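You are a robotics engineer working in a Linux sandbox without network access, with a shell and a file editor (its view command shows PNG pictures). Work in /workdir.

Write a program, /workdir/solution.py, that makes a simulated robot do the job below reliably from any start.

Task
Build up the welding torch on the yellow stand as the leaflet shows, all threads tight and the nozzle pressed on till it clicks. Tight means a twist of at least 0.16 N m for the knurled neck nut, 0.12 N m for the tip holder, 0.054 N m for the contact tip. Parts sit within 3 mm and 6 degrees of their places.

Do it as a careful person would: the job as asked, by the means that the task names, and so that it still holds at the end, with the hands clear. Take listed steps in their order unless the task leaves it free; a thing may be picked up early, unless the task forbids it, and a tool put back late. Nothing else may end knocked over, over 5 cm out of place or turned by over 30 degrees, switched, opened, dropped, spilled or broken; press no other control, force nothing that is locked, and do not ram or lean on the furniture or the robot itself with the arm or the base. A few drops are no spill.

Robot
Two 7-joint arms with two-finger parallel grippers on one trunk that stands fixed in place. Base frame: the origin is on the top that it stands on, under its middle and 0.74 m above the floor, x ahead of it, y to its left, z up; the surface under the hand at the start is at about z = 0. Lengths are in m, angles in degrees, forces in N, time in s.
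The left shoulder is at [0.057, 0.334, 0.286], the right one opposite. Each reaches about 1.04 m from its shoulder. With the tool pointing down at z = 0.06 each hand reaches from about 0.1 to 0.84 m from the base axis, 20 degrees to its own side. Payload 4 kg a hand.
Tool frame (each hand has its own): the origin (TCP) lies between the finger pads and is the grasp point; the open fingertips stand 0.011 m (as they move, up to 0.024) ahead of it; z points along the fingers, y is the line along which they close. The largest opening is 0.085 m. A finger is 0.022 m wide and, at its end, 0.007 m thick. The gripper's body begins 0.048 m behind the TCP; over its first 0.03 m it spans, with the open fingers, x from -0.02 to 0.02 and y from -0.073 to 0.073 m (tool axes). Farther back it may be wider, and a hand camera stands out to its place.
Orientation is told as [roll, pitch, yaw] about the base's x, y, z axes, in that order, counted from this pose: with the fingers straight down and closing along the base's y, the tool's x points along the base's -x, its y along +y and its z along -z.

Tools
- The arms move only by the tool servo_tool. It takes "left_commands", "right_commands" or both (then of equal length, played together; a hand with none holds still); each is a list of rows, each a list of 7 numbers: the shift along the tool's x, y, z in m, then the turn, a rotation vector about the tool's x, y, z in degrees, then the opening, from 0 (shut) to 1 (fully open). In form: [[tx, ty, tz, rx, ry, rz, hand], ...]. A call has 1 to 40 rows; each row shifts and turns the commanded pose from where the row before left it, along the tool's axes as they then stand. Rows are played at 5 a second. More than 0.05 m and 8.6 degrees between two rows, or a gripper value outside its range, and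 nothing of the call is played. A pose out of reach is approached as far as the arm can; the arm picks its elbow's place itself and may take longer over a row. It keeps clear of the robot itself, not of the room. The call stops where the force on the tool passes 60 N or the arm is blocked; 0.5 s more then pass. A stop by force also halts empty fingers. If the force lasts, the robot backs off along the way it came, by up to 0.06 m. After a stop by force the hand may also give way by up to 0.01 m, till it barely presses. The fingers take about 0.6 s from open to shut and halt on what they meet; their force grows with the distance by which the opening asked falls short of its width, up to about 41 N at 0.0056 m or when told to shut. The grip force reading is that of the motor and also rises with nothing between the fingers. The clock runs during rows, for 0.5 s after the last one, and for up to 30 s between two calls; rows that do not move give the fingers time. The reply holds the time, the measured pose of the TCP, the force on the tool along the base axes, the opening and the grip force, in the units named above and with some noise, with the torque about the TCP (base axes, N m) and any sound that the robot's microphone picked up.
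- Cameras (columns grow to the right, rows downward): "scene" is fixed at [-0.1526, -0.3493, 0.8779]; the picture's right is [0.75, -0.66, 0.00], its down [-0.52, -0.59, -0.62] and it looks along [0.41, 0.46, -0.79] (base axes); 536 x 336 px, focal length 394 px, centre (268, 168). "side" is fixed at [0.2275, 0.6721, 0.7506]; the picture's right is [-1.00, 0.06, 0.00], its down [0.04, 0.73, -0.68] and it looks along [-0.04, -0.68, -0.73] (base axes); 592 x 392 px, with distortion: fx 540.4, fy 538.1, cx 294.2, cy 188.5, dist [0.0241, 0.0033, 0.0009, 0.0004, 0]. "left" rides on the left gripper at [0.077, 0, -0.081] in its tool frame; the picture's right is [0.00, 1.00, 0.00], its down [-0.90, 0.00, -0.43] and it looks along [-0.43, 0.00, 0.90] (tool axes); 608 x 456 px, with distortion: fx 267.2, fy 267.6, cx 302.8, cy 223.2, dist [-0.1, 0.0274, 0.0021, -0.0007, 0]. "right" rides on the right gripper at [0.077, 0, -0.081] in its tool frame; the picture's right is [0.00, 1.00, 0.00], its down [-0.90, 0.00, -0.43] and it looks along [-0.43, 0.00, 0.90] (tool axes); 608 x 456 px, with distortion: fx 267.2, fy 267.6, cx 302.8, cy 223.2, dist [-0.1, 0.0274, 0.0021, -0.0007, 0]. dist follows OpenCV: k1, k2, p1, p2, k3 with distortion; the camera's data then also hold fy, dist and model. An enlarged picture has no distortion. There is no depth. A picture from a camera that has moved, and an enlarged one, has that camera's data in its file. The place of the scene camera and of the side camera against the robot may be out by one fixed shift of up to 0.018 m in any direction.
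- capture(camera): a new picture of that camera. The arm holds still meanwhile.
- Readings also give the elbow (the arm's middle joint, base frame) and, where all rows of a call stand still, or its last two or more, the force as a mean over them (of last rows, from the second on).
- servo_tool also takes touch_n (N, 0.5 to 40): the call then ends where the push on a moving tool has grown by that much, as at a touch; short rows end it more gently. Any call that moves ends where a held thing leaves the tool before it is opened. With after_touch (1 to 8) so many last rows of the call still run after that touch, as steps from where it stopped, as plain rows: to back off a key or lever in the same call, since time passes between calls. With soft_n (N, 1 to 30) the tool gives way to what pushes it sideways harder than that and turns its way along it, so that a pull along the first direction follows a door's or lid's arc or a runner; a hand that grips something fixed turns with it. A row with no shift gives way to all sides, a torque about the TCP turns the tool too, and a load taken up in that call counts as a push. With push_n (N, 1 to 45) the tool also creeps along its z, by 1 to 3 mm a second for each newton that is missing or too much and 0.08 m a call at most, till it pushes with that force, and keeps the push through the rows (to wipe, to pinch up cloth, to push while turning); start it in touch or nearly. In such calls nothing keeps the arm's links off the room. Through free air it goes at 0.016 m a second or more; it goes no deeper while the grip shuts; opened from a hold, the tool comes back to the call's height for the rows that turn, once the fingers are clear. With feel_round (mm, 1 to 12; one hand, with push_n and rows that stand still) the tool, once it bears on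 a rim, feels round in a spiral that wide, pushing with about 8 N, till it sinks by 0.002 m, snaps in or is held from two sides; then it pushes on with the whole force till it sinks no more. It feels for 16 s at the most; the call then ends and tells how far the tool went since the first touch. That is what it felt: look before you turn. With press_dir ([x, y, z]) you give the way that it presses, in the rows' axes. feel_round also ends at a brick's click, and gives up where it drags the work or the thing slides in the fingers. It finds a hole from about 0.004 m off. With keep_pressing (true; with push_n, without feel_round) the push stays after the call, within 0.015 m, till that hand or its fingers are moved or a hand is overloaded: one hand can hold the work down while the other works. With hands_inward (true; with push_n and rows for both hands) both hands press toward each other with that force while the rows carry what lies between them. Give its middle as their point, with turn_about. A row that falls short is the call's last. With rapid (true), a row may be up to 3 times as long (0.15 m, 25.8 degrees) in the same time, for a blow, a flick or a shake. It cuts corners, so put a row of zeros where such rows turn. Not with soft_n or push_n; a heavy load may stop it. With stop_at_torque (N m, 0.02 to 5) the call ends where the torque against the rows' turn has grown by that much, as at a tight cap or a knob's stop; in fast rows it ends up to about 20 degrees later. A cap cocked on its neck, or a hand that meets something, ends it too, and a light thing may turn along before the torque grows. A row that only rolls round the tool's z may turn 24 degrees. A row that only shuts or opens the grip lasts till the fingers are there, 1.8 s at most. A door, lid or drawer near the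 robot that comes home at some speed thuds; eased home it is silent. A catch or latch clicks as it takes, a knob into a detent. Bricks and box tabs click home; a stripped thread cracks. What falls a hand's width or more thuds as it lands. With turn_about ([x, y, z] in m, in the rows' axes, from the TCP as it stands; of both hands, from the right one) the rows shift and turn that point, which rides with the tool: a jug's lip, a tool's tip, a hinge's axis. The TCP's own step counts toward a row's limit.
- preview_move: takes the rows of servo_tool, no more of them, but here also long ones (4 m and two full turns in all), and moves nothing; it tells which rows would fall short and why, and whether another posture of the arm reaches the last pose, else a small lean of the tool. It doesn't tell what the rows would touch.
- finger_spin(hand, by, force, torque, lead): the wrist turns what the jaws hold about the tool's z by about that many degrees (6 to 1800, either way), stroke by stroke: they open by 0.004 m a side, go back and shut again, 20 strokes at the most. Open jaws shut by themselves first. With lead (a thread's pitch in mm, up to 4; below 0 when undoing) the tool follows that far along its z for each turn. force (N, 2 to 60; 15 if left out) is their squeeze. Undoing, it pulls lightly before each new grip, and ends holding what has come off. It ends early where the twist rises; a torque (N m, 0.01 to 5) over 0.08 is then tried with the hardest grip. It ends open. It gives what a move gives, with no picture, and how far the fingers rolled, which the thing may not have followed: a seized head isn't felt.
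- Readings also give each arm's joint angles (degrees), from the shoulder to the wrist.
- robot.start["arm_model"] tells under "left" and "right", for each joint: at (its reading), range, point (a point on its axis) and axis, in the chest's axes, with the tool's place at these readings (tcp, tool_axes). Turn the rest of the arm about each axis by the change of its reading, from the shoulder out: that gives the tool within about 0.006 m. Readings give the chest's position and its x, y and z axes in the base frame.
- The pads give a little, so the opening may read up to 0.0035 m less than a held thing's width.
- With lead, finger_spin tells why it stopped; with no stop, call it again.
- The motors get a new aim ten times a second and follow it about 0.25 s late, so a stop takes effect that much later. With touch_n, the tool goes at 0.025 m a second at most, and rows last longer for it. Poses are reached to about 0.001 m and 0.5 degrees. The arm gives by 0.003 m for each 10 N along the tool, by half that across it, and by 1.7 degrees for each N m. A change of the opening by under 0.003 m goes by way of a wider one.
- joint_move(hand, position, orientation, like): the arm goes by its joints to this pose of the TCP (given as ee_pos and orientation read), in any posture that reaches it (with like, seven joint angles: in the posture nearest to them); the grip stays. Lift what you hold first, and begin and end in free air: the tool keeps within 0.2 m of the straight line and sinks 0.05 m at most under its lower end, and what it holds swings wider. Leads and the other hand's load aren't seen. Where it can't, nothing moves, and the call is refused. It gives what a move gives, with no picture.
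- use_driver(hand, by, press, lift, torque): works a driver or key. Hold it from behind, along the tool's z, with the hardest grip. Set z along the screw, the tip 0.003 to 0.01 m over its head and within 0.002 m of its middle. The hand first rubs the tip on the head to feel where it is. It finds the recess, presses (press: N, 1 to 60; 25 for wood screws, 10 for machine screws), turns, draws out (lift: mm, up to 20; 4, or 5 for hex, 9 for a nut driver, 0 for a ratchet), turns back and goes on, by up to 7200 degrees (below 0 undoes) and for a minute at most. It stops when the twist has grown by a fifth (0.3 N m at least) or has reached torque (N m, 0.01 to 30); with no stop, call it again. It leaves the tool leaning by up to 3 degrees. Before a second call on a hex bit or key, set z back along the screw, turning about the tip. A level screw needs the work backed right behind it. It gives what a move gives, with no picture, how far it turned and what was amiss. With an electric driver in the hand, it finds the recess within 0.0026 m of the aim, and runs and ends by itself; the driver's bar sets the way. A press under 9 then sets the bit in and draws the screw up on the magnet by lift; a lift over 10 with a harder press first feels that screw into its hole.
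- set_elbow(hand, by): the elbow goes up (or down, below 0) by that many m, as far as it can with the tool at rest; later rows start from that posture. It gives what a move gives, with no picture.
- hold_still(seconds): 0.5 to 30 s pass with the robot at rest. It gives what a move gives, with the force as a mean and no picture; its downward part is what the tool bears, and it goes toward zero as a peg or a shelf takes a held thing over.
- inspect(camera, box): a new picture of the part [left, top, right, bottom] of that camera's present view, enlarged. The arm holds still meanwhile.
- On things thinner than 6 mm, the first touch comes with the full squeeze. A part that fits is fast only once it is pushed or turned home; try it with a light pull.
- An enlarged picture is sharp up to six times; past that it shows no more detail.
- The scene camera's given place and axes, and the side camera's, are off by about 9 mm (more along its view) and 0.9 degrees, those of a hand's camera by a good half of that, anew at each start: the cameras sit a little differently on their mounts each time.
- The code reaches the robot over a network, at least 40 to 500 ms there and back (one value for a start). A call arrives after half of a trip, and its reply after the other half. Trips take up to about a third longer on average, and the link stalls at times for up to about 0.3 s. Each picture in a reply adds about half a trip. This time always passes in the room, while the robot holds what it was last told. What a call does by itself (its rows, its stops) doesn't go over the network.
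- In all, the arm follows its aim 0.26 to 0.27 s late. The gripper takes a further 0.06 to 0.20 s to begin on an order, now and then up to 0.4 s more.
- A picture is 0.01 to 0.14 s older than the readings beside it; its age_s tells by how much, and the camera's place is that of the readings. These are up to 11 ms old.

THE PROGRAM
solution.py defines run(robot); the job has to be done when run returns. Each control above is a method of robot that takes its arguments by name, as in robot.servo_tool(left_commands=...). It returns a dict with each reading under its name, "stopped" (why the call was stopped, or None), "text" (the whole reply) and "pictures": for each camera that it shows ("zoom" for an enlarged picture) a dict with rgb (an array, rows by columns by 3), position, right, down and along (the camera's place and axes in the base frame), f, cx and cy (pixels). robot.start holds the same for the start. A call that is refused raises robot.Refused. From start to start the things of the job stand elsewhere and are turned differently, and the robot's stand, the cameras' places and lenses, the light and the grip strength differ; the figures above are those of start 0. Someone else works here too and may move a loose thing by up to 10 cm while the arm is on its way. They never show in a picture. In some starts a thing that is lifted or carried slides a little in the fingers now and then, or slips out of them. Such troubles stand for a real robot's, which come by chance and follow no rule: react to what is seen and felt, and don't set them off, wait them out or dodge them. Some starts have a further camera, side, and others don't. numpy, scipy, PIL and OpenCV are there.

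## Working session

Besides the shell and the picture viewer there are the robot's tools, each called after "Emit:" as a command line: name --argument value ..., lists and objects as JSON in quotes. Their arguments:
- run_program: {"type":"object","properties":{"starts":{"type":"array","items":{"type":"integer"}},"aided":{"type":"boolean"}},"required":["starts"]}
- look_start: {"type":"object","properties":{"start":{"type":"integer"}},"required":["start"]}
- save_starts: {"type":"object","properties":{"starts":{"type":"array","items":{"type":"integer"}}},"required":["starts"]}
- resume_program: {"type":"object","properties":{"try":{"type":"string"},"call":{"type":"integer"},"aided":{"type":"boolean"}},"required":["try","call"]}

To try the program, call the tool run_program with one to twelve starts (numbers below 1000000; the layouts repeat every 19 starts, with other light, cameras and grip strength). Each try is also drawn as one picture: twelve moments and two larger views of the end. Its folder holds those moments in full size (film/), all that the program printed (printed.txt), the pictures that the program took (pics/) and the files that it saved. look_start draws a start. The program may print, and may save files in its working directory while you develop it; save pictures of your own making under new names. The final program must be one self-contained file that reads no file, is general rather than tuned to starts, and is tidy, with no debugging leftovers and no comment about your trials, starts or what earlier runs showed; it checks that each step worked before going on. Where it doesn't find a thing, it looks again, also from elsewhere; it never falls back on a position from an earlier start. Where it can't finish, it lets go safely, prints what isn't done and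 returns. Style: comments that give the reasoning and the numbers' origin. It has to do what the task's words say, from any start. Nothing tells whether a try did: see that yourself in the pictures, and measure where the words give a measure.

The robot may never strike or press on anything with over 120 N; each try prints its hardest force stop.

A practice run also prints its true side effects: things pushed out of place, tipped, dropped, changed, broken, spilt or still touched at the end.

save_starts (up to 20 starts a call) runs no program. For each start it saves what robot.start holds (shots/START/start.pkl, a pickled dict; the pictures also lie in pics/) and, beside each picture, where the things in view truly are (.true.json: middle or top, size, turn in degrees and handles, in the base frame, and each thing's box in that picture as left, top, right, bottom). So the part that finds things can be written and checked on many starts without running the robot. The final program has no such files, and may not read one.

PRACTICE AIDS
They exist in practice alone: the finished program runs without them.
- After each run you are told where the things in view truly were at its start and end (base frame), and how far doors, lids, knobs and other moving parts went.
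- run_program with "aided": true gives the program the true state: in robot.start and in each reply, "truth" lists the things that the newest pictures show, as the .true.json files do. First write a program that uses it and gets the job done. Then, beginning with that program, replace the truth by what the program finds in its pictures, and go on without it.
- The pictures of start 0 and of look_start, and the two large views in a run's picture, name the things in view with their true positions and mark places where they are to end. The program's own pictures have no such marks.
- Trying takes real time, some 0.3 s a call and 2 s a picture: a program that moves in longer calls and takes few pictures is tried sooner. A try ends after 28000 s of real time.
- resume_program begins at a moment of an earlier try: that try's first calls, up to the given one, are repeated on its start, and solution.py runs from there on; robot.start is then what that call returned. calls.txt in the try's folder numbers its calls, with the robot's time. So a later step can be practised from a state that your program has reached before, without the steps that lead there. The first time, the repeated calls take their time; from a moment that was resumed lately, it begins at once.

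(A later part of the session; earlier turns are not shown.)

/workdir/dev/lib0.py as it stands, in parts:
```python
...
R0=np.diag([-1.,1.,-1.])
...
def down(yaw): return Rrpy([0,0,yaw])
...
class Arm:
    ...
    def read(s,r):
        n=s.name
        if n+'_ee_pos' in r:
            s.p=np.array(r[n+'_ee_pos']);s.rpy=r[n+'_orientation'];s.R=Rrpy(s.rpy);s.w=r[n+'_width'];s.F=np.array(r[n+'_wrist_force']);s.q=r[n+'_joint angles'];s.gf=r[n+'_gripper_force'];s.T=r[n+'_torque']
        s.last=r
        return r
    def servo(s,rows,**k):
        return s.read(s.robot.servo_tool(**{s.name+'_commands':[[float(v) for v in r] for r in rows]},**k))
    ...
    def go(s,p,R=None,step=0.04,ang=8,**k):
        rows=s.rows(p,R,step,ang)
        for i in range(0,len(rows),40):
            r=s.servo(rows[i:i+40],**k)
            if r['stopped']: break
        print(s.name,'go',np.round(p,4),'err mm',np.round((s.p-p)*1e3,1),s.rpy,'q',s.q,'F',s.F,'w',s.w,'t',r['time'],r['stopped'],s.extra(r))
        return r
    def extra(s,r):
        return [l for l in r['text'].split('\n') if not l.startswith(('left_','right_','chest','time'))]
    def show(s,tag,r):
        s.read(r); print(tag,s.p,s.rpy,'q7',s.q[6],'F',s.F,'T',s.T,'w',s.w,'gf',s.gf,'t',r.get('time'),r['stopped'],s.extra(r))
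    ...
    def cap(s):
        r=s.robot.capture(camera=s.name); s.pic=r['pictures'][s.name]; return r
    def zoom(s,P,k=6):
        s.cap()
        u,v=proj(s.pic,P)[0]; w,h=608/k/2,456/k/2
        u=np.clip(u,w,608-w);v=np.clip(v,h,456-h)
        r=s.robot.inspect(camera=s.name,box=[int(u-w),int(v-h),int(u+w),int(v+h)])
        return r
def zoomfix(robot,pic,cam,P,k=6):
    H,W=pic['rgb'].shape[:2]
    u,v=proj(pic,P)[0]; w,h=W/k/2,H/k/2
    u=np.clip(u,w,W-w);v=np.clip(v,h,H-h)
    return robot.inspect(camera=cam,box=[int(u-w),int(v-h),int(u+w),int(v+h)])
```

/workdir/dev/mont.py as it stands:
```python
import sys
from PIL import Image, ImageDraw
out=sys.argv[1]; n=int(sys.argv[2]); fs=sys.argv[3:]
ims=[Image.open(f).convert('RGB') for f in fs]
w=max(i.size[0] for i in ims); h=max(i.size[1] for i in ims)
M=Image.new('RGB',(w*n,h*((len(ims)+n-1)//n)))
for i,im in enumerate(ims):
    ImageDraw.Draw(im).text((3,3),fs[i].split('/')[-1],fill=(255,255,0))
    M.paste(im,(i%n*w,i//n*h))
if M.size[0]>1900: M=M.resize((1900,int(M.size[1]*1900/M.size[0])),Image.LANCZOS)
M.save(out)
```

```bash
cd /workdir; cat runs/003*/printed.txt | cut -c1-1500; ls runs/003*/pics | tr '\n' ' '
```

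```text
{'stopped': None, 'text': 'right hand would fall short: row 4 (row 4: joint 4 at its end (1 is at the shoulder); short by 0.758 m and 0.0 degrees; another posture of the arm reaches the last pose)', 'right hand would fall short': 'row 4 (row 4: joint 4 at its end (1 is at the shoulder); short by 0.758 m and 0.0 degrees; another posture of the arm reaches the last pose)', 'truth': [{'name': 'torch neck', 'centre': [0.689, -0.104, 0.065], 'size': [0.022, 0.022, 0.11], 'yaw': 7.0, 'tilt': 0, 'foot_top_z': [0.01, 0.12]}, {'name': 'insulator', 'centre': [0.282, -0.137, 0.007], 'size': [0.027, 0.027, 0.014], 'yaw': -116.0, 'tilt': 0, 'foot_top_z': [0.0, 0.014]}, {'name': 'gas diffuser', 'centre': [0.224, -0.041, 0.007], 'size': [0.019, 0.019, 0.014], 'yaw': 152.0, 'tilt': 0, 'foot_top_z': [0.0, 0.014]}, {'name': 'knurled neck nut', 'centre': [0.202, -0.266, 0.01], 'size': [0.038, 0.038, 0.019], 'yaw': -85.0, 'tilt': 0, 'foot_top_z': [0.0, 0.019]}, {'name': 'tip holder', 'centre': [0.612, 0.046, 0.014], 'size': [0.016, 0.018, 0.028], 'yaw': 160.0, 'tilt': 0, 'foot_top_z': [0.0, 0.028]}, {'name': 'contact tip', 'centre': [0.445, -0.145, 0.026], 'size': [0.01, 0.01, 0.032], 'yaw': -161.0, 'tilt': 0, 'foot_top_z': [0.01, 0.042]}, {'name': 'gas nozzle', 'centre': [0.287, -0.074, 0.034], 'size': [0.027, 0.027, 0.067], 'yaw': -143.0, 'tilt': 0, 'foot_top_z': [0.0, 0.067]}, {'name': 'leaflet', 'centre': [0.506, 0.246, 0.133], 'size': [0.42, 0.193, 0.265], 'yaw': -11.0, 'tilt': 0, 'foot_top
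{'stopped': None, 'text': 'every row is in reach', 'every row is in reach': '', 'truth': [{'name': 'torch neck', 'centre': [0.689, -0.104, 0.065], 'size': [0.022, 0.022, 0.11], 'yaw': 7.0, 'tilt': 0, 'foot_top_z': [0.01, 0.12]}, {'name': 'insulator', 'centre': [0.282, -0.137, 0.007], 'size': [0.027, 0.027, 0.014], 'yaw': -116.0, 'tilt': 0, 'foot_top_z': [0.0, 0.014]}, {'name': 'gas diffuser', 'centre': [0.224, -0.041, 0.007], 'size': [0.019, 0.019, 0.014], 'yaw': 152.0, 'tilt': 0, 'foot_top_z': [0.0, 0.014]}, {'name': 'knurled neck nut', 'centre': [0.202, -0.266, 0.01], 'size': [0.038, 0.038, 0.019], 'yaw': -85.0, 'tilt': 0, 'foot_top_z': [0.0, 0.019]}, {'name': 'tip holder', 'centre': [0.612, 0.046, 0.014], 'size': [0.016, 0.018, 0.028], 'yaw': 160.0, 'tilt': 0, 'foot_top_z': [0.0, 0.028]}, {'name': 'contact tip', 'centre': [0.445, -0.145, 0.026], 'size': [0.01, 0.01, 0.032], 'yaw': -161.0, 'tilt': 0, 'foot_top_z': [0.01, 0.042]}, {'name': 'gas nozzle', 'centre': [0.287, -0.074, 0.034], 'size': [0.027, 0.027, 0.067], 'yaw': -143.0, 'tilt': 0, 'foot_top_z': [0.0, 0.067]}, {'name': 'leaflet', 'centre': [0.506, 0.246, 0.133], 'size': [0.42, 0.193, 0.265], 'yaw': -11.0, 'tilt': 0, 'foot_top_z': [0.0, 0.265]}, {'name': 'nylon block', 'centre': [0.659, -0.108, 0.012], 'size': [0.12, 0.06, 0.024], 'yaw': 7.0, 'tilt': 0, 'foot_top_z': [0.0, 0.024]}], 'pictures': {}}
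right go [ 0.4091 -0.2098  0.2   ] err mm [-0.5 -0.3 -0.2] [-0.1, 0.1, 0.1] q [-26.4, 29.2, -64.5, 108.4, 30.0, 61.8, 129.9] F [0.3 0.9 0.2] w 0.0852 t 3.2 None ["right joints allow a turn about the tool's z of: [340.0, -90.0]"]
right go [ 0.202 -0.266  0.2  ] err mm [0.6 0.3 0. ] [0.1, -0.3, 0.0] q [-80.4, 25.5, -125.7, 138.6, 24.3, 59.1, 119.0] F [-1.1 -0.2  0.3] w 0.0852 t 5.6 None ["right joints allow a turn about the tool's z of: [330.0, 0.0]"]
{'stopped': None, 'text': "time: 5.6\nleft_ee_pos: [0.4428, 0.1246, 0.3036]\nleft_orientation: [0.0, 0.0, 0.0]\nleft_wrist_force: [-0.5, -0.2, 0.2]\nleft_torque: [0.01, 0.02, 0.03]\nleft_width: 0.0851\nleft_gripper_force: 0.1\nleft_joint angles: [7.3, 20.5, -29.8, 84.9, 10.3, 77.3, 142.2]\nleft_elbow: [0.2017, 0.3191, 0.6814]\nright_ee_pos: [0.2026, -0.2657, 0.2]\nright_orientation: [0.1, -0.3, 0.0]\nright_wrist_force: [-1.1, -0.2, 0.3]\nright_torque: [0.0, -0.01, 0.02]\nright_width: 0.0852\nright_gripper_force: 0.1\nright_joint angles: [-80.4, 25.5, -125.7, 138.6, 24.3, 59.1, 119.0]\nright_elbow: [0.0717, -0.5052, 0.6655]\nright joints allow a turn about the tool's z of: [330.0, 0.0]\nchest position: [-0.0001, -0.0001, 0.2857]\nchest axes: [[1.0, 0.0, 0.0], [0.0, 1.0, 0.0], [0.0, 0.0, 1.0]]", 'time': 5.6, 'left_ee_pos': [0.4428, 0.1246, 0.3036], 'left_orientation': [0.0, 0.0, 0.0], 'left_wrist_force': [-0.5, -0.2, 0.2], 'left_torque': [0.01, 0.02, 0.03], 'left_width': 0.0851, 'left_gripper_force': 0.1, 'left_joint angles': [7.3, 20.5, -29.8, 84.9, 10.3, 77.3, 142.2], 'left_elbow': [0.2017, 0.3191, 0.6814], 'right_ee_pos': [0.2026, -0.2657, 0.2], 'right_orientation': [0.1, -0.3, 0.0], 'right_wrist_force': [-1.1, -0.2, 0.3], 'right_torque': [0.0, -0.01, 0.02], 'right_width': 0.0852, 'right_gripper_force': 0.1, 'right_joint angles':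 [-80.4, 25.5, -125.7, 138.6, 24.3, 59.1, 119.0], 'right_elbow': [0.0717, -0.5052, 0.6655], "right joints allow a turn about the tool's z of": [330.
right go [ 0.202 -0.266  0.04 ] err mm [  0.4   0.4 112.2] [0.0, 0.0, 0.1] q [-64.7, 23.0, -107.3, 145.0, 30.9, 46.5, 113.7] F [-0.2 -0.4  0.7] w 0.0852 t 8.2 None ['right hand out of reach, approached as far as the arm can: row 2 (row 2: joint 4 at its end (1 is at the shoulder); short by 0.017 m and 0.0 degrees)', "right joints allow a turn about the tool's z of: [310.0, 0.0]"]
5.92 times; it has an f, cx and cy of its own {'position': array([ 0.1249, -0.2654,  0.2336]), 'right': array([9.e-04, 1.e+00, 5.e-04]), 'down': array([ 0.9024, -0.001 ,  0.4308]), 'along': array([ 4.308e-01,  2.000e-04, -9.024e-01]), 'f': 1582.4, 'cx': 311.4, 'cy': 414.2, 'age_s': 0.045}
right go [ 0.2024 -0.2656  0.2   ] err mm [ 0.8 -0.1  0.4] [0.1, -0.1, 0.0] q [-74.0, 28.8, -123.8, 138.4, 27.2, 61.4, 112.8] F [-0.1  0.3  0.4] w 0.0852 t 10.6 None ["right joints allow a turn about the tool's z of: [330.0, 0.0]"]
right go [ 0.282 -0.137  0.2  ] err mm [-0.3  0.7 -1. ] [-0.1, 0.2, 0.1] q [-18.8, 22.8, -76.6, 120.2, 26.5, 57.4, 108.3] F [ 0.6 -0.4  0.3] w 0.0852 t 12.5 None ["right joints allow a turn about the tool's z of: [310.0, -120.0]"]
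right go [ 0.282 -0.137  0.077] err mm [ 0.3 -1.  -0.2] [0.0, 0.1, -0.1] q [2.3, 34.3, -52.4, 131.4, 48.6, 36.5, 88.2] F [-0.4 -0.7 -0.1] w 0.0852 t 15.2 None ["right joints allow a turn about the tool's z of: [360.0, -110.0]"]
5.96 times; it has an f, cx and cy of its own {'position': array([ 0.2046, -0.1377,  0.1583]), 'right': array([0.0035, 1.    , 0.0021]), 'down': array([ 0.9023, -0.004 ,  0.4311]), 'along': array([ 4.311e-01,  3.000e-04, -9.023e-01]), 'f': 1591.8, 'cx': 299.3, 'cy': 186.5, 'age_s': 0.038}
right go [ 0.2823 -0.138   0.2   ] err mm [-1.1  0.8  1. ] [0.2, -0.2, -0.1] q [-19.8, 21.8, -76.9, 120.4, 25.6, 56.9, 109.2] F [ 0.1 -1.2  0.2] w 0.0852 t 17.9 None ["right joints allow a turn about the tool's z of: [310.0, -120.0]"]
right go [ 0.224 -0.041  0.2  ] err mm [ 0.5 -0.2 -1.5] [-0.3, 0.0, -0.3] q [10.0, 25.0, -67.2, 114.3, 27.2, 58.9, 89.6] F [ 0.4  0.6 -0.6] w 0.0852 t 19.5 None ["right joints allow a turn about the tool's z of: [290.0, -140.0]"]
right go [ 0.224 -0.041  0.087] err mm [0.2 0.6 0.1] [0.2, 0.3, 0.3] q [23.1, 35.5, -51.6, 124.0, 43.7, 40.7, 75.5] F [-0.3  0.  -1.2] w 0.0852 t 21.9 None ["right joints allow a turn about the tool's z of: [350.0, -130.0]"]
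5.96 times; it has an f, cx and cy of its own {'position': array([ 0.1467, -0.0411,  0.169 ]), 'right': array([-0.0023,  1.    ,  0.0062]), 'down': array([ 9.039e-01, -4.000e-04,  4.278e-01]), 'along': array([ 0.4278,  0.0066, -0.9039]), 'f': 1591.8, 'cx': 317.6, 'cy': 222.5, 'age_s': 0.045}
right go [ 0.2242 -0.0404  0.2   ] err mm [-0.2 -0.1  0.4] [0.5, 0.1, 0.2] q [8.9, 24.5, -67.9, 114.6, 26.7, 58.2, 90.7] F [-0.2 -0.6  0.5] w 0.0852 t 24.5 None ["right joints allow a turn about the tool's z of: [290.0, -140.0]"]
right go [ 0.287 -0.074  0.2  ] err mm [-0.4  0.3  1.3] [-0.2, 0.3, -0.2] q [-1.3, 26.7, -67.8, 112.3, 28.4, 60.5, 100.5] F [ 0.1 -0.2 -0.5] w 0.0852 t 25.8 None ["right joints allow a turn about the tool's z of: [310.0, -120.0]"]
right go [ 0.224 -0.074  0.104] err mm [ 0.4 -0.5 -0.2] [-0.2, -0.3, 0.3] q [16.6, 31.1, -55.2, 127.9, 40.8, 41.0, 79.5] F [0.2 0.6 0.4] w 0.0852 t 28.4 None ["right joints allow a turn about the tool's z of: [360.0, -130.0]"]
3.36 times; it has an f, cx and cy of its own {'position': array([ 0.1463, -0.0744,  0.1853]), 'right': array([-0.0031,  1.    , -0.0022]), 'down': array([0.9012, 0.0037, 0.4336]), 'along': array([ 4.336e-01, -7.000e-04, -9.012e-01]), 'f': 898.5, 'cx': 302.7, 'cy': -56.6, 'age_s': 0.033}
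right go [ 0.2244 -0.0745  0.2   ] err mm [ 0.4  0.1 -0.1] [0.0, -0.3, 0.2] q [0.8, 21.2, -71.6, 118.9, 24.7, 56.7, 94.9] F [0.3 1.1 0.6] w 0.0852 t 30.9 None ["right joints allow a turn about the tool's z of: [290.0, -140.0]"]
right go [0.612 0.046 0.2  ] err mm [-80.7 -25.   -0.5] [0.1, 0.1, 71.2] q [11.1, 74.9, -103.6, 61.5, 82.6, 109.0, 175.5] F [ 1.4  1.1 -1.4] w 0.0852 t 34.3 None ['right hand out of reach, approached as far as the arm can: row 10 (row 10: joint 7 at its end (1 is at the shoulder); short by 0.017 m and 4.0 degrees)', "right joints allow a turn about the tool's z of: [360.0, 0.0]"]
right go [0.612 0.019 0.044] err mm [-79.2   1.7 149.9] [0.1, 0.0, 71.7] q [13.5, 81.6, -116.6, 62.0, 95.0, 117.4, 175.4] F [ 0.1 -0.2 -0.4] w 0.0852 t 36.9 None ['right hand out of reach, approached as far as the arm can: row 1 (row 1: joint 6, 7 at its end (1 is at the shoulder); short by 0.029 m and 3.0 degrees)', "right joints allow a turn about the tool's z of: [350.0, 0.0]"]
5.87 times; it has an f, cx and cy of its own {'position': array([ 0.5079, -0.0518,  0.2756]), 'right': array([-0.9485,  0.3167,  0.0015]), 'down': array([0.2864, 0.856 , 0.4303]), 'along': array([ 0.1349,  0.4087, -0.9027]), 'f': 1569.5, 'cx': 682.5, 'cy': 223.1, 'age_s': 0.043}
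right go [0.5328 0.0207 0.2   ] err mm [ 0.4 -1.   0.1] [0.1, 0.1, 71.6] q [13.5, 80.9, -116.6, 61.4, 94.6, 117.7, 175.7] F [-0.1  0.6 -0.1] w 0.0852 t 38.9 None ["right joints allow a turn about the tool's z of: [350.0, 0.0]"]
right go [ 0.689 -0.104  0.2  ] err mm [ 0.6 -0.7 -0.4] [0.1, -0.1, -0.1] q [6.2, 72.2, -90.4, 32.2, 80.5, 105.1, 140.3] F [ 0.3 -0.6  0.2] w 0.0852 t 41.6 None ["right joints allow a turn about the tool's z of: [320.0, -30.0]"]
right go [ 0.608 -0.104  0.155] err mm [-0.2 -0.1  0.6] [0.0, -0.5, 0.0] q [-4.9, 75.1, -95.1, 65.2, 78.8, 100.5, 118.1] F [ 0.2  0.1 -0.6] w 0.0852 t 44.2 None ["right joints allow a turn about the tool's z of: [360.0, -50.0]"]
3.34 times; it has an f, cx and cy of its own {'position': array([ 0.53  , -0.1034,  0.2366]), 'right': array([-7.e-04,  1.e+00,  3.e-04]), 'down': array([9.014e-01, 5.000e-04, 4.330e-01]), 'along': array([ 4.330e-01,  6.000e-04, -9.014e-01]), 'f': 892.6, 'cx': 309.7, 'cy': -52.9, 'age_s': 0.042}
right go [ 0.6078 -0.1041  0.2   ] err mm [0.5 0.9 1. ] [0.0, -0.2, 0.2] q [-3.6, 69.7, -92.8, 60.2, 73.7, 102.1, 121.3] F [-0.1 -0.5 -0.7] w 0.0852 t 48.5 None ["right joints allow a turn about the tool's z of: [350.0, -50.0]"]
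right go [ 0.435 -0.13   0.14 ] err mm [-0.1 -0.2 -0.3] [-0.2, -0.1, 89.8] q [-12.4, 80.1, -107.8, 103.8, 76.0, 104.5, 175.1] F [-0.8 -0.3  0. ] w 0.0852 t 51.9 None ["right joints allow a turn about the tool's z of: [360.0, 0.0]"]
right go [ 0.435 -0.05   0.14 ] err mm [ 0.2 -0.8  0.3] [0.3, 0.3, 90.2] q [-1.1, 79.2, -104.6, 94.6, 77.4, 103.7, 173.8] F [-1.2 -0.4 -0.1] w 0.0852 t 56.4 None ["right joints allow a turn about the tool's z of: [360.0, 0.0]"]
000_left.json 000_left.png 000_right.json 000_right.png 000_scene.json 000_scene.png 000_side.json 000_side.png 003_zoom.json 003_zoom.png 004_zoom.json 004_zoom.png 008_right.json 008_right.png 009_zoom.json 009_zoom.png 011_right.json 011_right.png 012_zoom.json 012_zoom.png 016_right.json 016_right.png 017_zoom.json 017_zoom.png 019_right.json 019_right.png 020_zoom.json 020_zoom.png 024_right.json 024_right.png 025_zoom.json 025_zoom.png 027_right.json 027_right.png 028_zoom.json 028_zoom.png 032_right.json 032_right.png 033_zoom.json 033_zoom.png 035_right.json 035_right.png 036_zoom.json 036_zoom.png 040_right.json 040_right.png 041_zoom.json 041_zoom.png 044_right.json 044_right.png 045_zoom.json 045_zoom.png 048_right.json 048_right.png 050_zoom.json 050_zoom.png 052_right.json 052_right.png 053_zoom.json 053_zoom.png 054_right.json 054_right.png 055_zoom.json 055_zoom.png 056_right.json 056_right.png 057_zoom.json 057_zoom.png 061_right.json 061_right.png 063_zoom.json 063_zoom.png 064_right.json 064_right.png 065_zoom.json 065_zoom.png 066_right.json 066_right.png 067_zoom.json 067_zoom.png 069_right.json 069_right.png 070_zoom.json 070_zoom.png 072_right.json 072_right.png 073_zoom.json 073_zoom.png 
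```

```bash
cd /workdir; P=runs/003_start2/pics; python3 dev/mont.py dev/m.png 3 $P/{003,004,012,020,028,036,053,055,057}_zoom.png;  python3 dev/mont.py dev/m2.png 3 $P/{063,065,067,070,073}_zoom.png $P/069_right.png
```

```text
(no output)
```

View /workdir/dev/m.png

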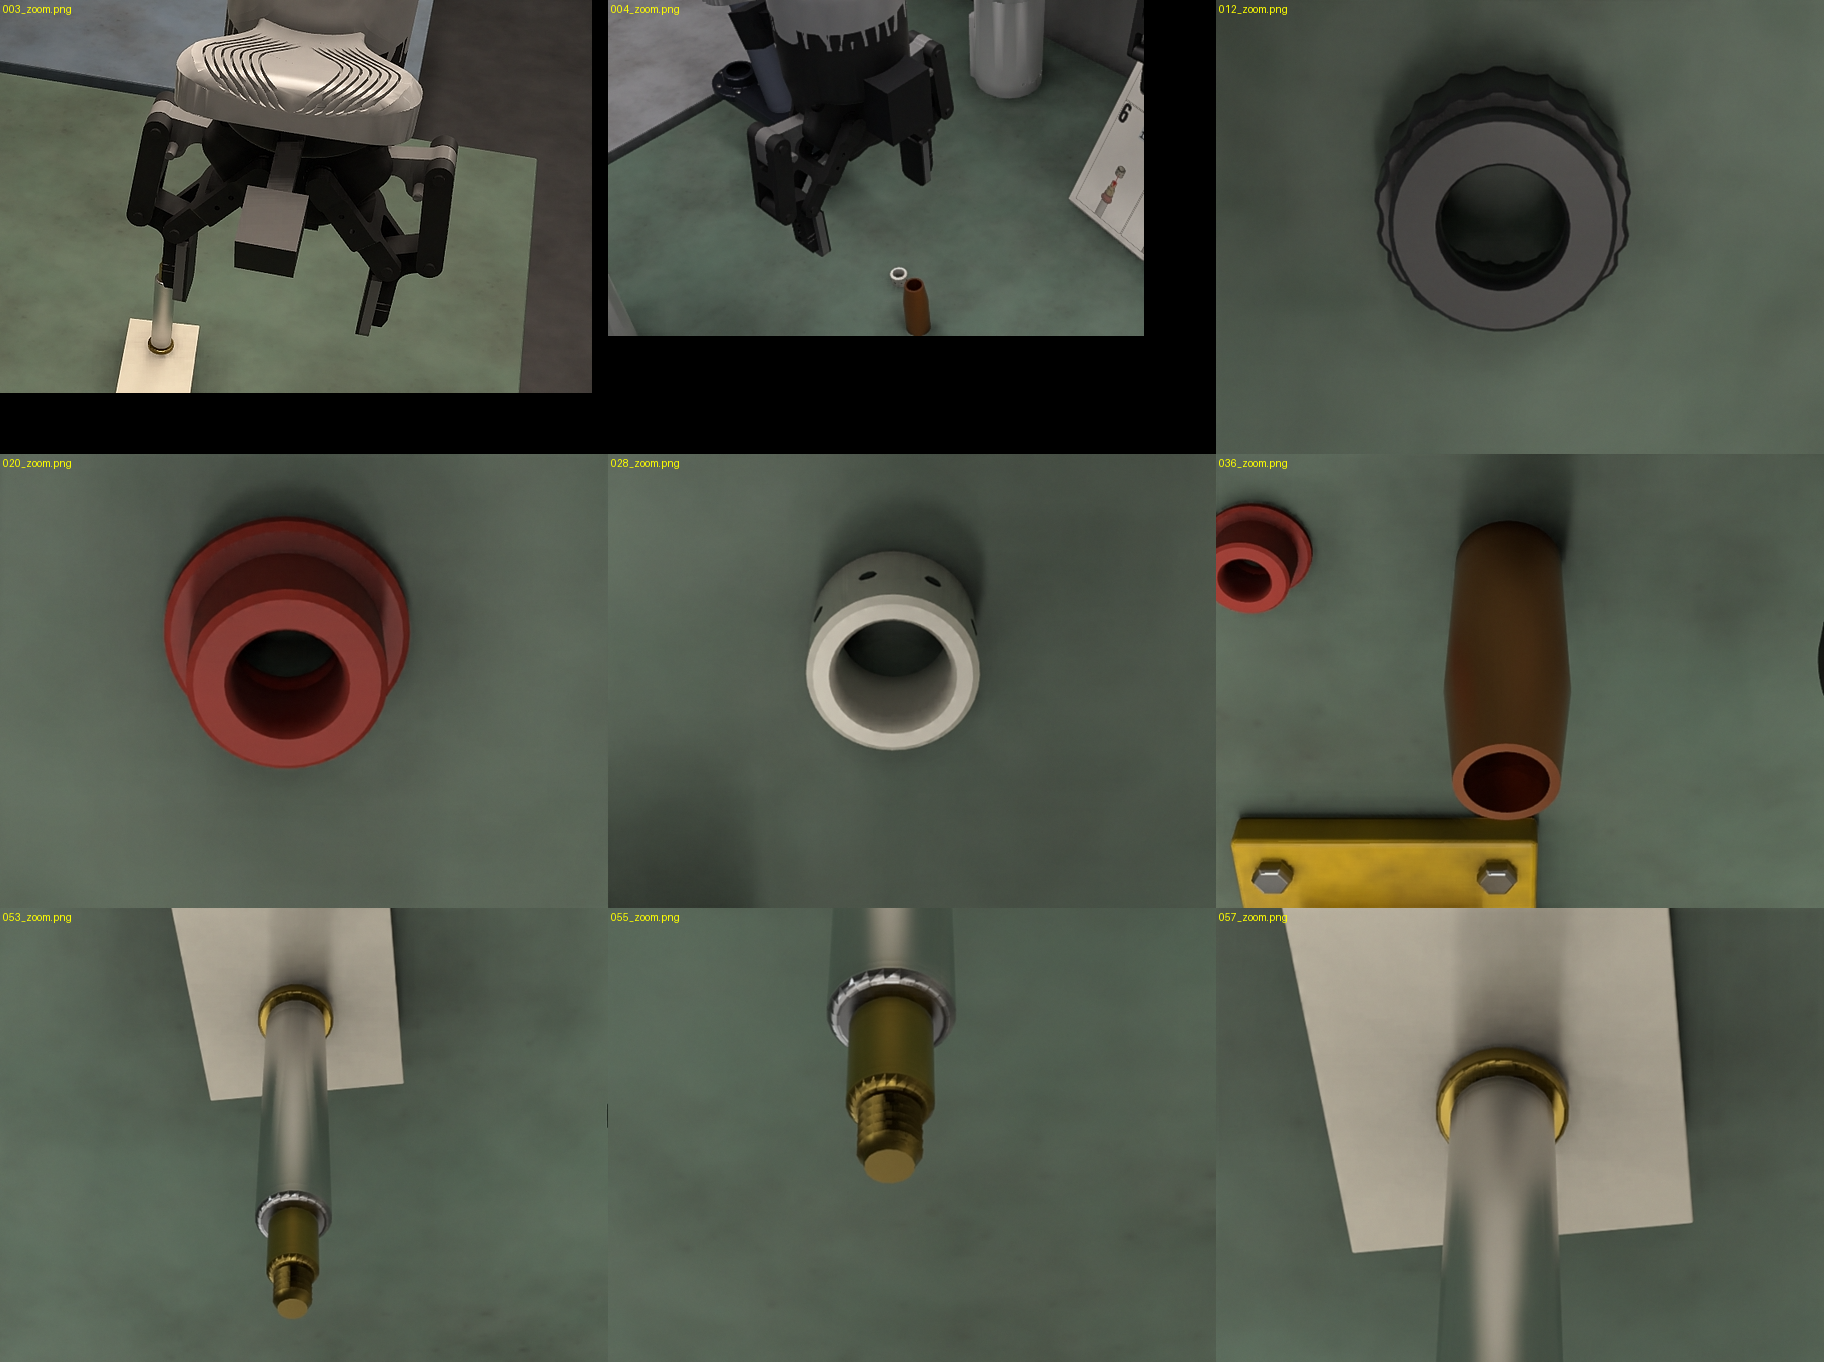

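View /workdir/dev/m2.png

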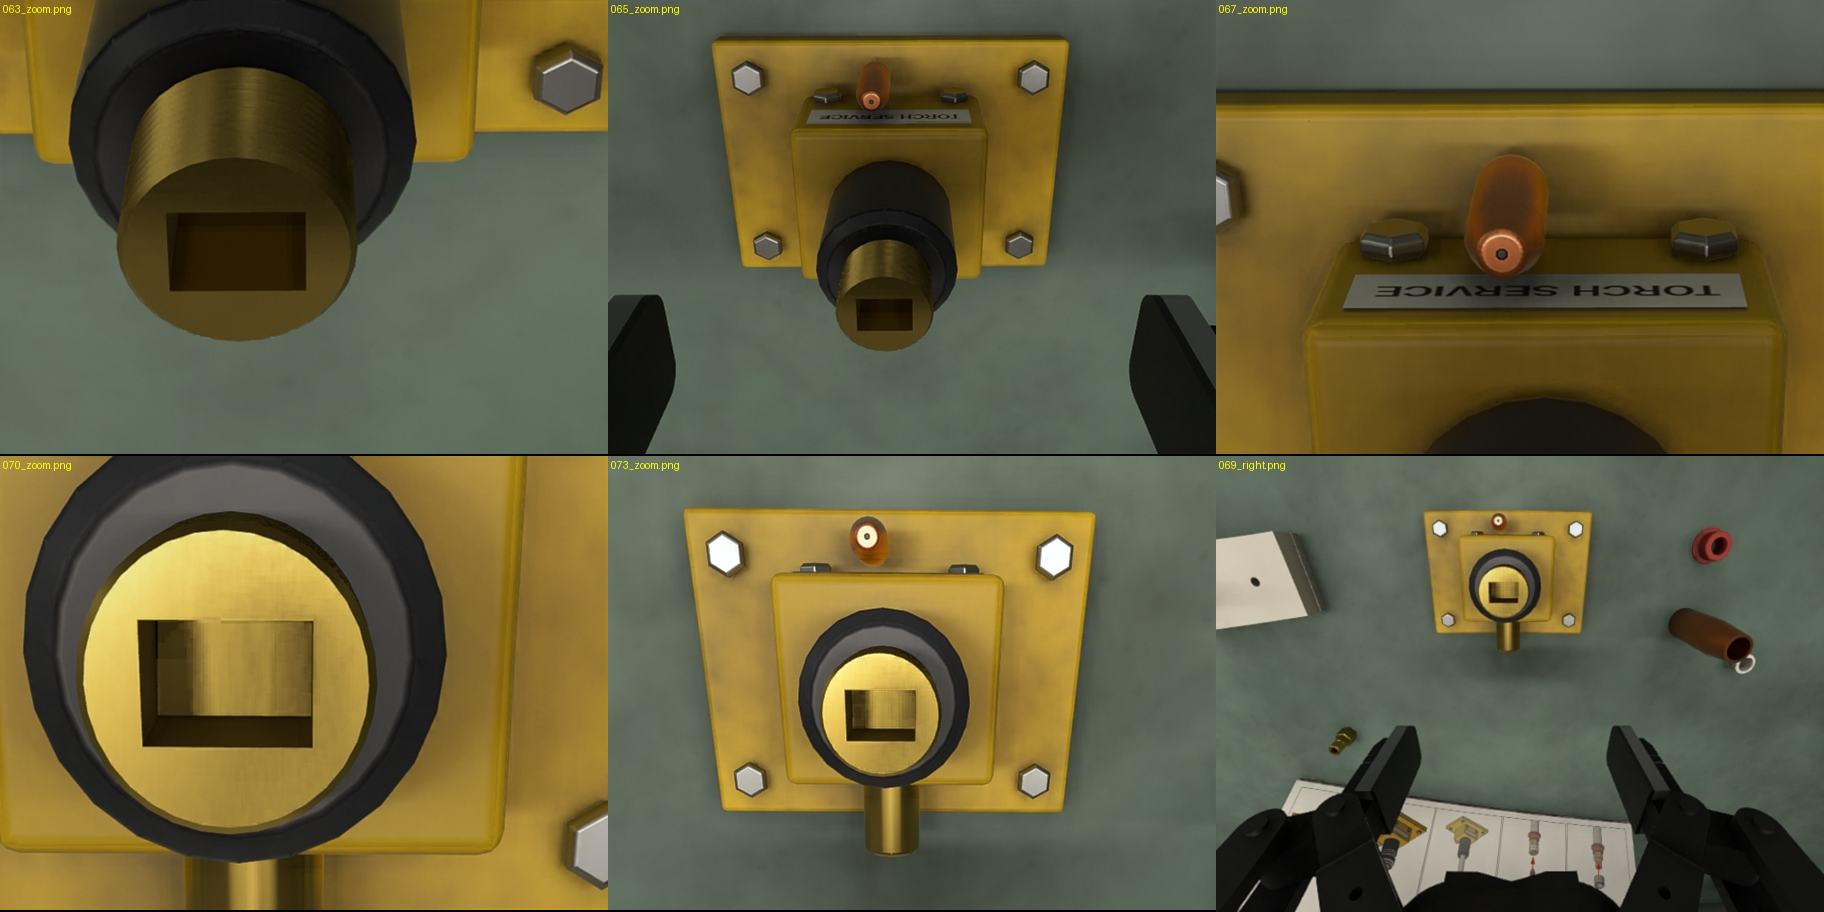

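```bash
cd /workdir; cat > dev/k0.py <<'E'
import pickle,numpy as np
from scipy.spatial.transform import Rotation as Rot
np.set_printoptions(precision=4,suppress=True,linewidth=150)
for s in (0,5):
  st=pickle.load(open(f'shots/{s}/start.pkl','rb'))
  for h in('left','right'):
    m=st['arm_model'][h]; R=np.eye(3);t=np.zeros(3)
    print(s,h)
    for i in range(7):
        a=np.array(m['axis'][i]);p=np.array(m['point'][i])
        print(R@a,R@p+t)
        Ri=Rot.from_rotvec(a/np.linalg.norm(a)*np.radians(0-m['at'][i])).as_matrix()
        t=t+R@(p-Ri@p);R=R@Ri
    print(R@m['tcp']+t,(R@np.array(m['tool_axes']).T).T.ravel())
E
python3 dev/k0.py; python3 -c "
from PIL import Image
import pickle
M=Image.new('RGB',(600*3,400*4))
ims=[]
for s in (12,13,15,16,17,18):
  for cam in ['scene','side']:
    ims.append(Image.fromarray(pickle.load(open(f'shots/{s}/start.pkl','rb'))['pictures'][cam]['rgb']))
for i,im in enumerate(ims): M.paste(im,(i%3*600,i//3*400))
M.save(f'dev/m.png')
"
```

```text
0 left
[ 0.  0. -1.] [ 0.06    0.33   -0.1283]
[-0.0001  1.      0.    ] [0.06   0.3354 0.    ]
[-0. -0.  1.] [0.06   0.3418 0.2104]
[0. 1. 0.] [0.06   0.3354 0.4208]
[0.     0.0001 1.    ] [0.06   0.329  0.6292]
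[0.0001 1.     0.    ] [0.06   0.3289 0.7352]
[-0.  0.  1.] [0.0601 0.3287 0.9027]
[0.0601 0.3287 1.0447] [-1.      0.0001 -0.     -0.0001 -1.      0.     -0.      0.      1.    ]
0 right
[0. 0. 1.] [ 0.06   -0.33   -0.1283]
[0.0001 1.     0.    ] [ 0.06   -0.3354 -0.    ]
[ 0.0001  0.     -1.    ] [ 0.0599 -0.3417  0.2104]
[-0.0001  1.      0.    ] [ 0.0599 -0.3354  0.4207]
[ 0.0001  0.     -1.    ] [ 0.0599 -0.3291  0.6292]
[-0.0001  1.      0.0001] [ 0.0599 -0.3289  0.7351]
[ 0.0001  0.0001 -1.    ] [ 0.0599 -0.3287  0.9026]
[ 0.0599 -0.3288  1.0446] [-1.     -0.     -0.0001  0.     -1.     -0.0001 -0.0001 -0.0001  1.    ]
5 left
[ 0.  0. -1.] [ 0.06    0.33   -0.1283]
[0. 1. 0.] [0.06   0.3353 0.    ]
[-0. -0.  1.] [0.06   0.3417 0.2104]
[-0.  1. -0.] [0.06   0.3353 0.4208]
[-0.0002  0.      1.    ] [0.0599 0.329  0.6292]
[-0.0002  1.     -0.    ] [0.0599 0.3288 0.7351]
[-0.0001 -0.      1.    ] [0.0599 0.3287 0.9026]
[0.0598 0.3286 1.0446] [-1.     -0.0002 -0.0001  0.0002 -1.     -0.     -0.0001 -0.      1.    ]
5 right
[0. 0. 1.] [ 0.06   -0.33   -0.1283]
[-0.0001  1.      0.    ] [ 0.0601 -0.3354  0.    ]
[ 0.  0. -1.] [ 0.0599 -0.3418  0.2104]
[-0.0001  0.9999  0.    ] [ 0.06   -0.3355  0.4208]
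[-0.0001  0.0001 -1.    ] [ 0.06   -0.3291  0.6291]
[-0.0002  1.      0.0001] [ 0.06   -0.3289  0.7351]
[-0.  0. -1.] [ 0.06   -0.3287  0.9026]
[ 0.0601 -0.3286  1.0446] [-1.     -0.0002  0.      0.0002 -1.     -0.      0.     -0.      1.    ]
```

View /workdir/dev/m.png

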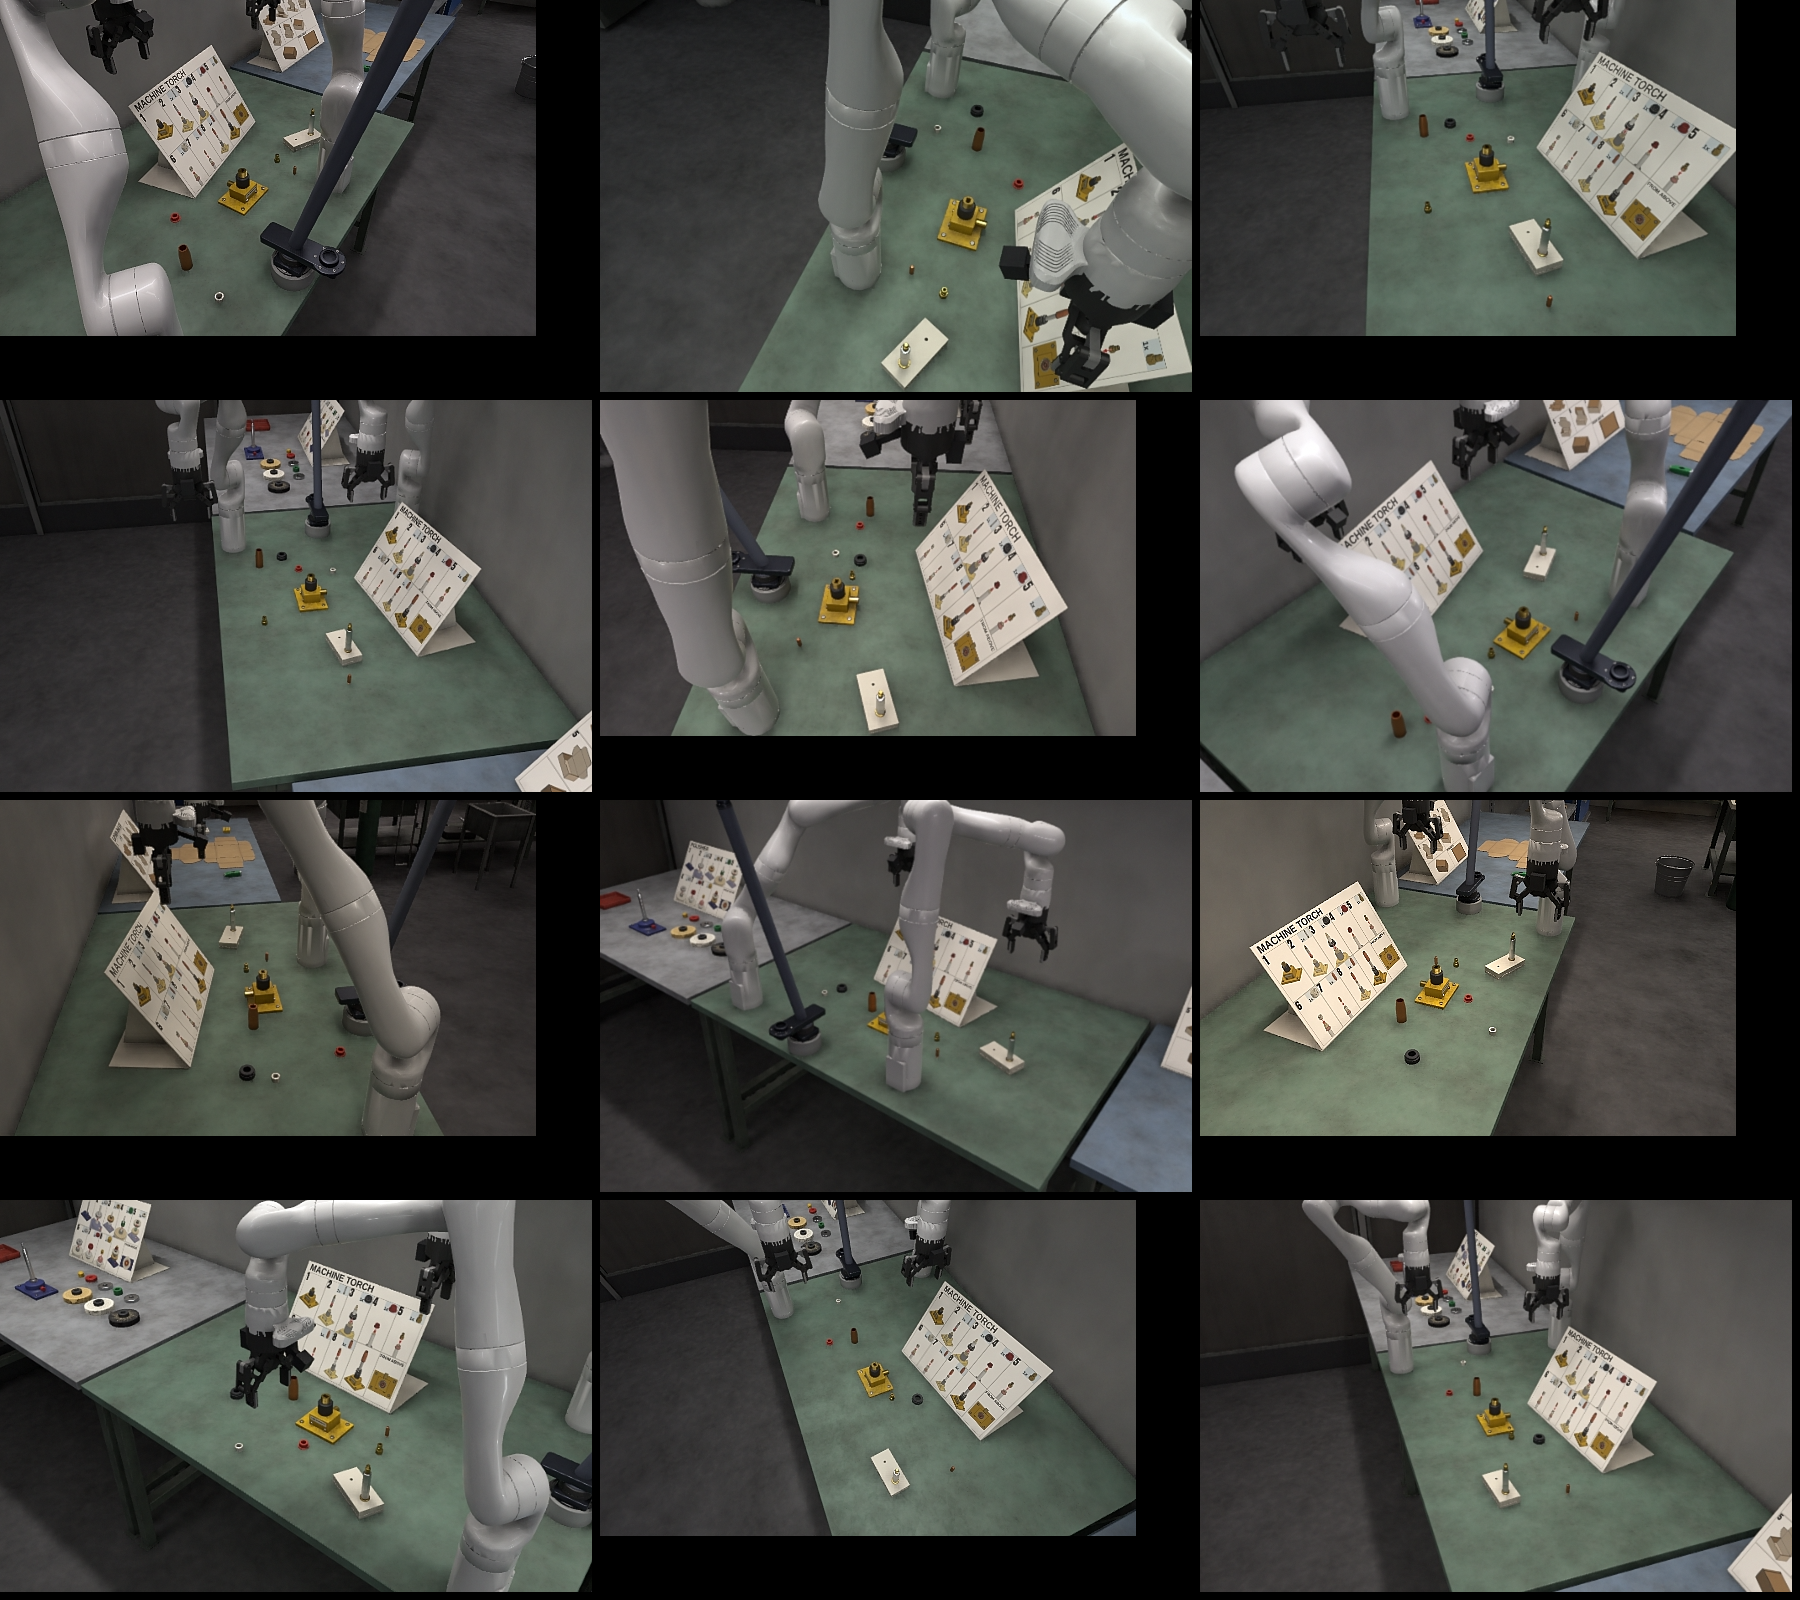

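```bash
cd /workdir; cat >> dev/lib0.py <<'E'
UPPER,FORE,HAND=0.4208,0.3143,0.3096
def rz(a): c,s=np.cos(a),np.sin(a); return np.array([[c,-s,0],[s,c,0],[0,0,1.]])
def ry(a): c,s=np.cos(a),np.sin(a); return np.array([[c,0,s],[0,1.,0],[-s,0,c]])
def ik(name,p,R,sw=0):
    s=1 if name=='right' else -1
    S=np.array([0.06,-s*0.33,0.2858]); W=p-HAND*R[:,2]-S; d=np.linalg.norm(W)
    if not 0.245<d<0.734: return None
    q4=np.arccos((d*d-UPPER**2-FORE**2)/(2*UPPER*FORE))
    az=np.arctan2(W[1],W[0]); q2=np.arctan2(np.hypot(W[0],W[1]),W[2])-np.arctan2(FORE*np.sin(q4),UPPER+FORE*np.cos(q4))
    U=Rot.from_rotvec(W/d*np.radians(sw)).as_matrix()@rz(az)@ry(q2)
    if sw: a,b,c=Rot.from_matrix(U).as_euler('ZYZ')
    else: a,b,c=az,q2,0
    e=Rot.from_matrix((U@ry(q4)).T@R@np.diag([-1.,-1,1])).as_euler('ZYZ')
    return np.degrees([s*a,b,-s*c,q4,-s*e[0],e[1],-s*e[2]])
def jmove(A,p,R,sw=0):
    p=np.array(p,float);q=ik(A.name,p,R,sw)
    rpy=Rot.from_matrix(R@R0).as_euler('xyz',degrees=True)
    try:
        r=A.robot.joint_move(hand=A.name,position=p.tolist(),orientation=rpy.tolist(),like=q.tolist())
    except A.robot.Refused as e:
        print('refused',e); return None
    A.read(r); print(A.name,'jm',p.round(4),'err',((A.p-p)*1e3).round(1),np.degrees(Rot.from_matrix(A.R@R.T).as_rotvec()).round(1),'like',q.round(0),'q',A.q,'t',r['time'],r['stopped'],[x for x in A.extra(r) if 'allow' not in x])
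    return r
def tilt(yaw,t): return down(yaw)@ry(np.radians(t))
CAMP=np.array([0.077,0,-0.081]); CAMA=np.array([-0.431,0,0.902])
def viewpose(P,R,d): return np.array(P)-R@(CAMP+d*CAMA)
LOG=[]
def shot(A,P,k,tag):
    r=A.zoom(P,k); z=r['pictures']['zoom']
    LOG.append(dict(tag=tag,hand=A.name,p=A.p,R=A.R,zoom=z,wide=A.pic))
def save():
    pickle.dump(LOG,open('log.pkl','wb'))
E
cat > dev/t2.py <<'E'
def run(robot):
    T={t['name']:np.array(t['centre']) for t in robot.start['truth']}
    A=Arm(robot,'right');B=Arm(robot,'left')
    jmove(B,[0.35,0.3,0.4],down(180))
    jmove(A,[0.35,-0.3,0.4],down(180))
    r=A.cap(); print(r['text'],r.keys())
    for i in range(3): A.show('zero',A.servo([[0]*6+[1]]))
    for i in range(6): A.show('x+.3',A.servo([[0.0003,0,0,0,0,0,1]]))
    for i in range(6): A.show('x-.3',A.servo([[-0.0003,0,0,0,0,0,1]]))
    for i in range(3): A.show('hold',robot.hold_still(seconds=1))
    for i in range(4): A.go([0.5,-0.2,0.2],down(180))
    A.go([0.25,0.0,0.15],down(270)); A.go([0.6,-0.25,0.1],down(90));A.go([0.4,-0.25,0.2],down(180))
    S=np.array([0.438,-0.105,0.05])
    for yaw,t,d in[(180,0,0.2),(90,0,0.2),(270,0,0.2),(0,0,0.25),(135,25,0.25),(180,0,0.35),(90,-35,0.25)]:
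        R=tilt(yaw,t)
        if jmove(A,viewpose(S,R,d),R): shot(A,S,2.7*d/0.2,'stand'); shot(A,S+[0,0,0.045],5,'socket')
    for n in('tip holder','torch neck','knurled neck nut','insulator','gas nozzle','gas diffuser','contact tip'):
        for c in('scene','side'):
            z=zoomfix(robot,robot.start['pictures'][c],c,T[n],9 if n!='torch neck' else 5)['pictures']['zoom']; LOG.append(dict(tag=n,hand=c,zoom=z))
    save()
E
cat dev/lib0.py dev/t2.py > solution.py
```

```text
(no output)
```

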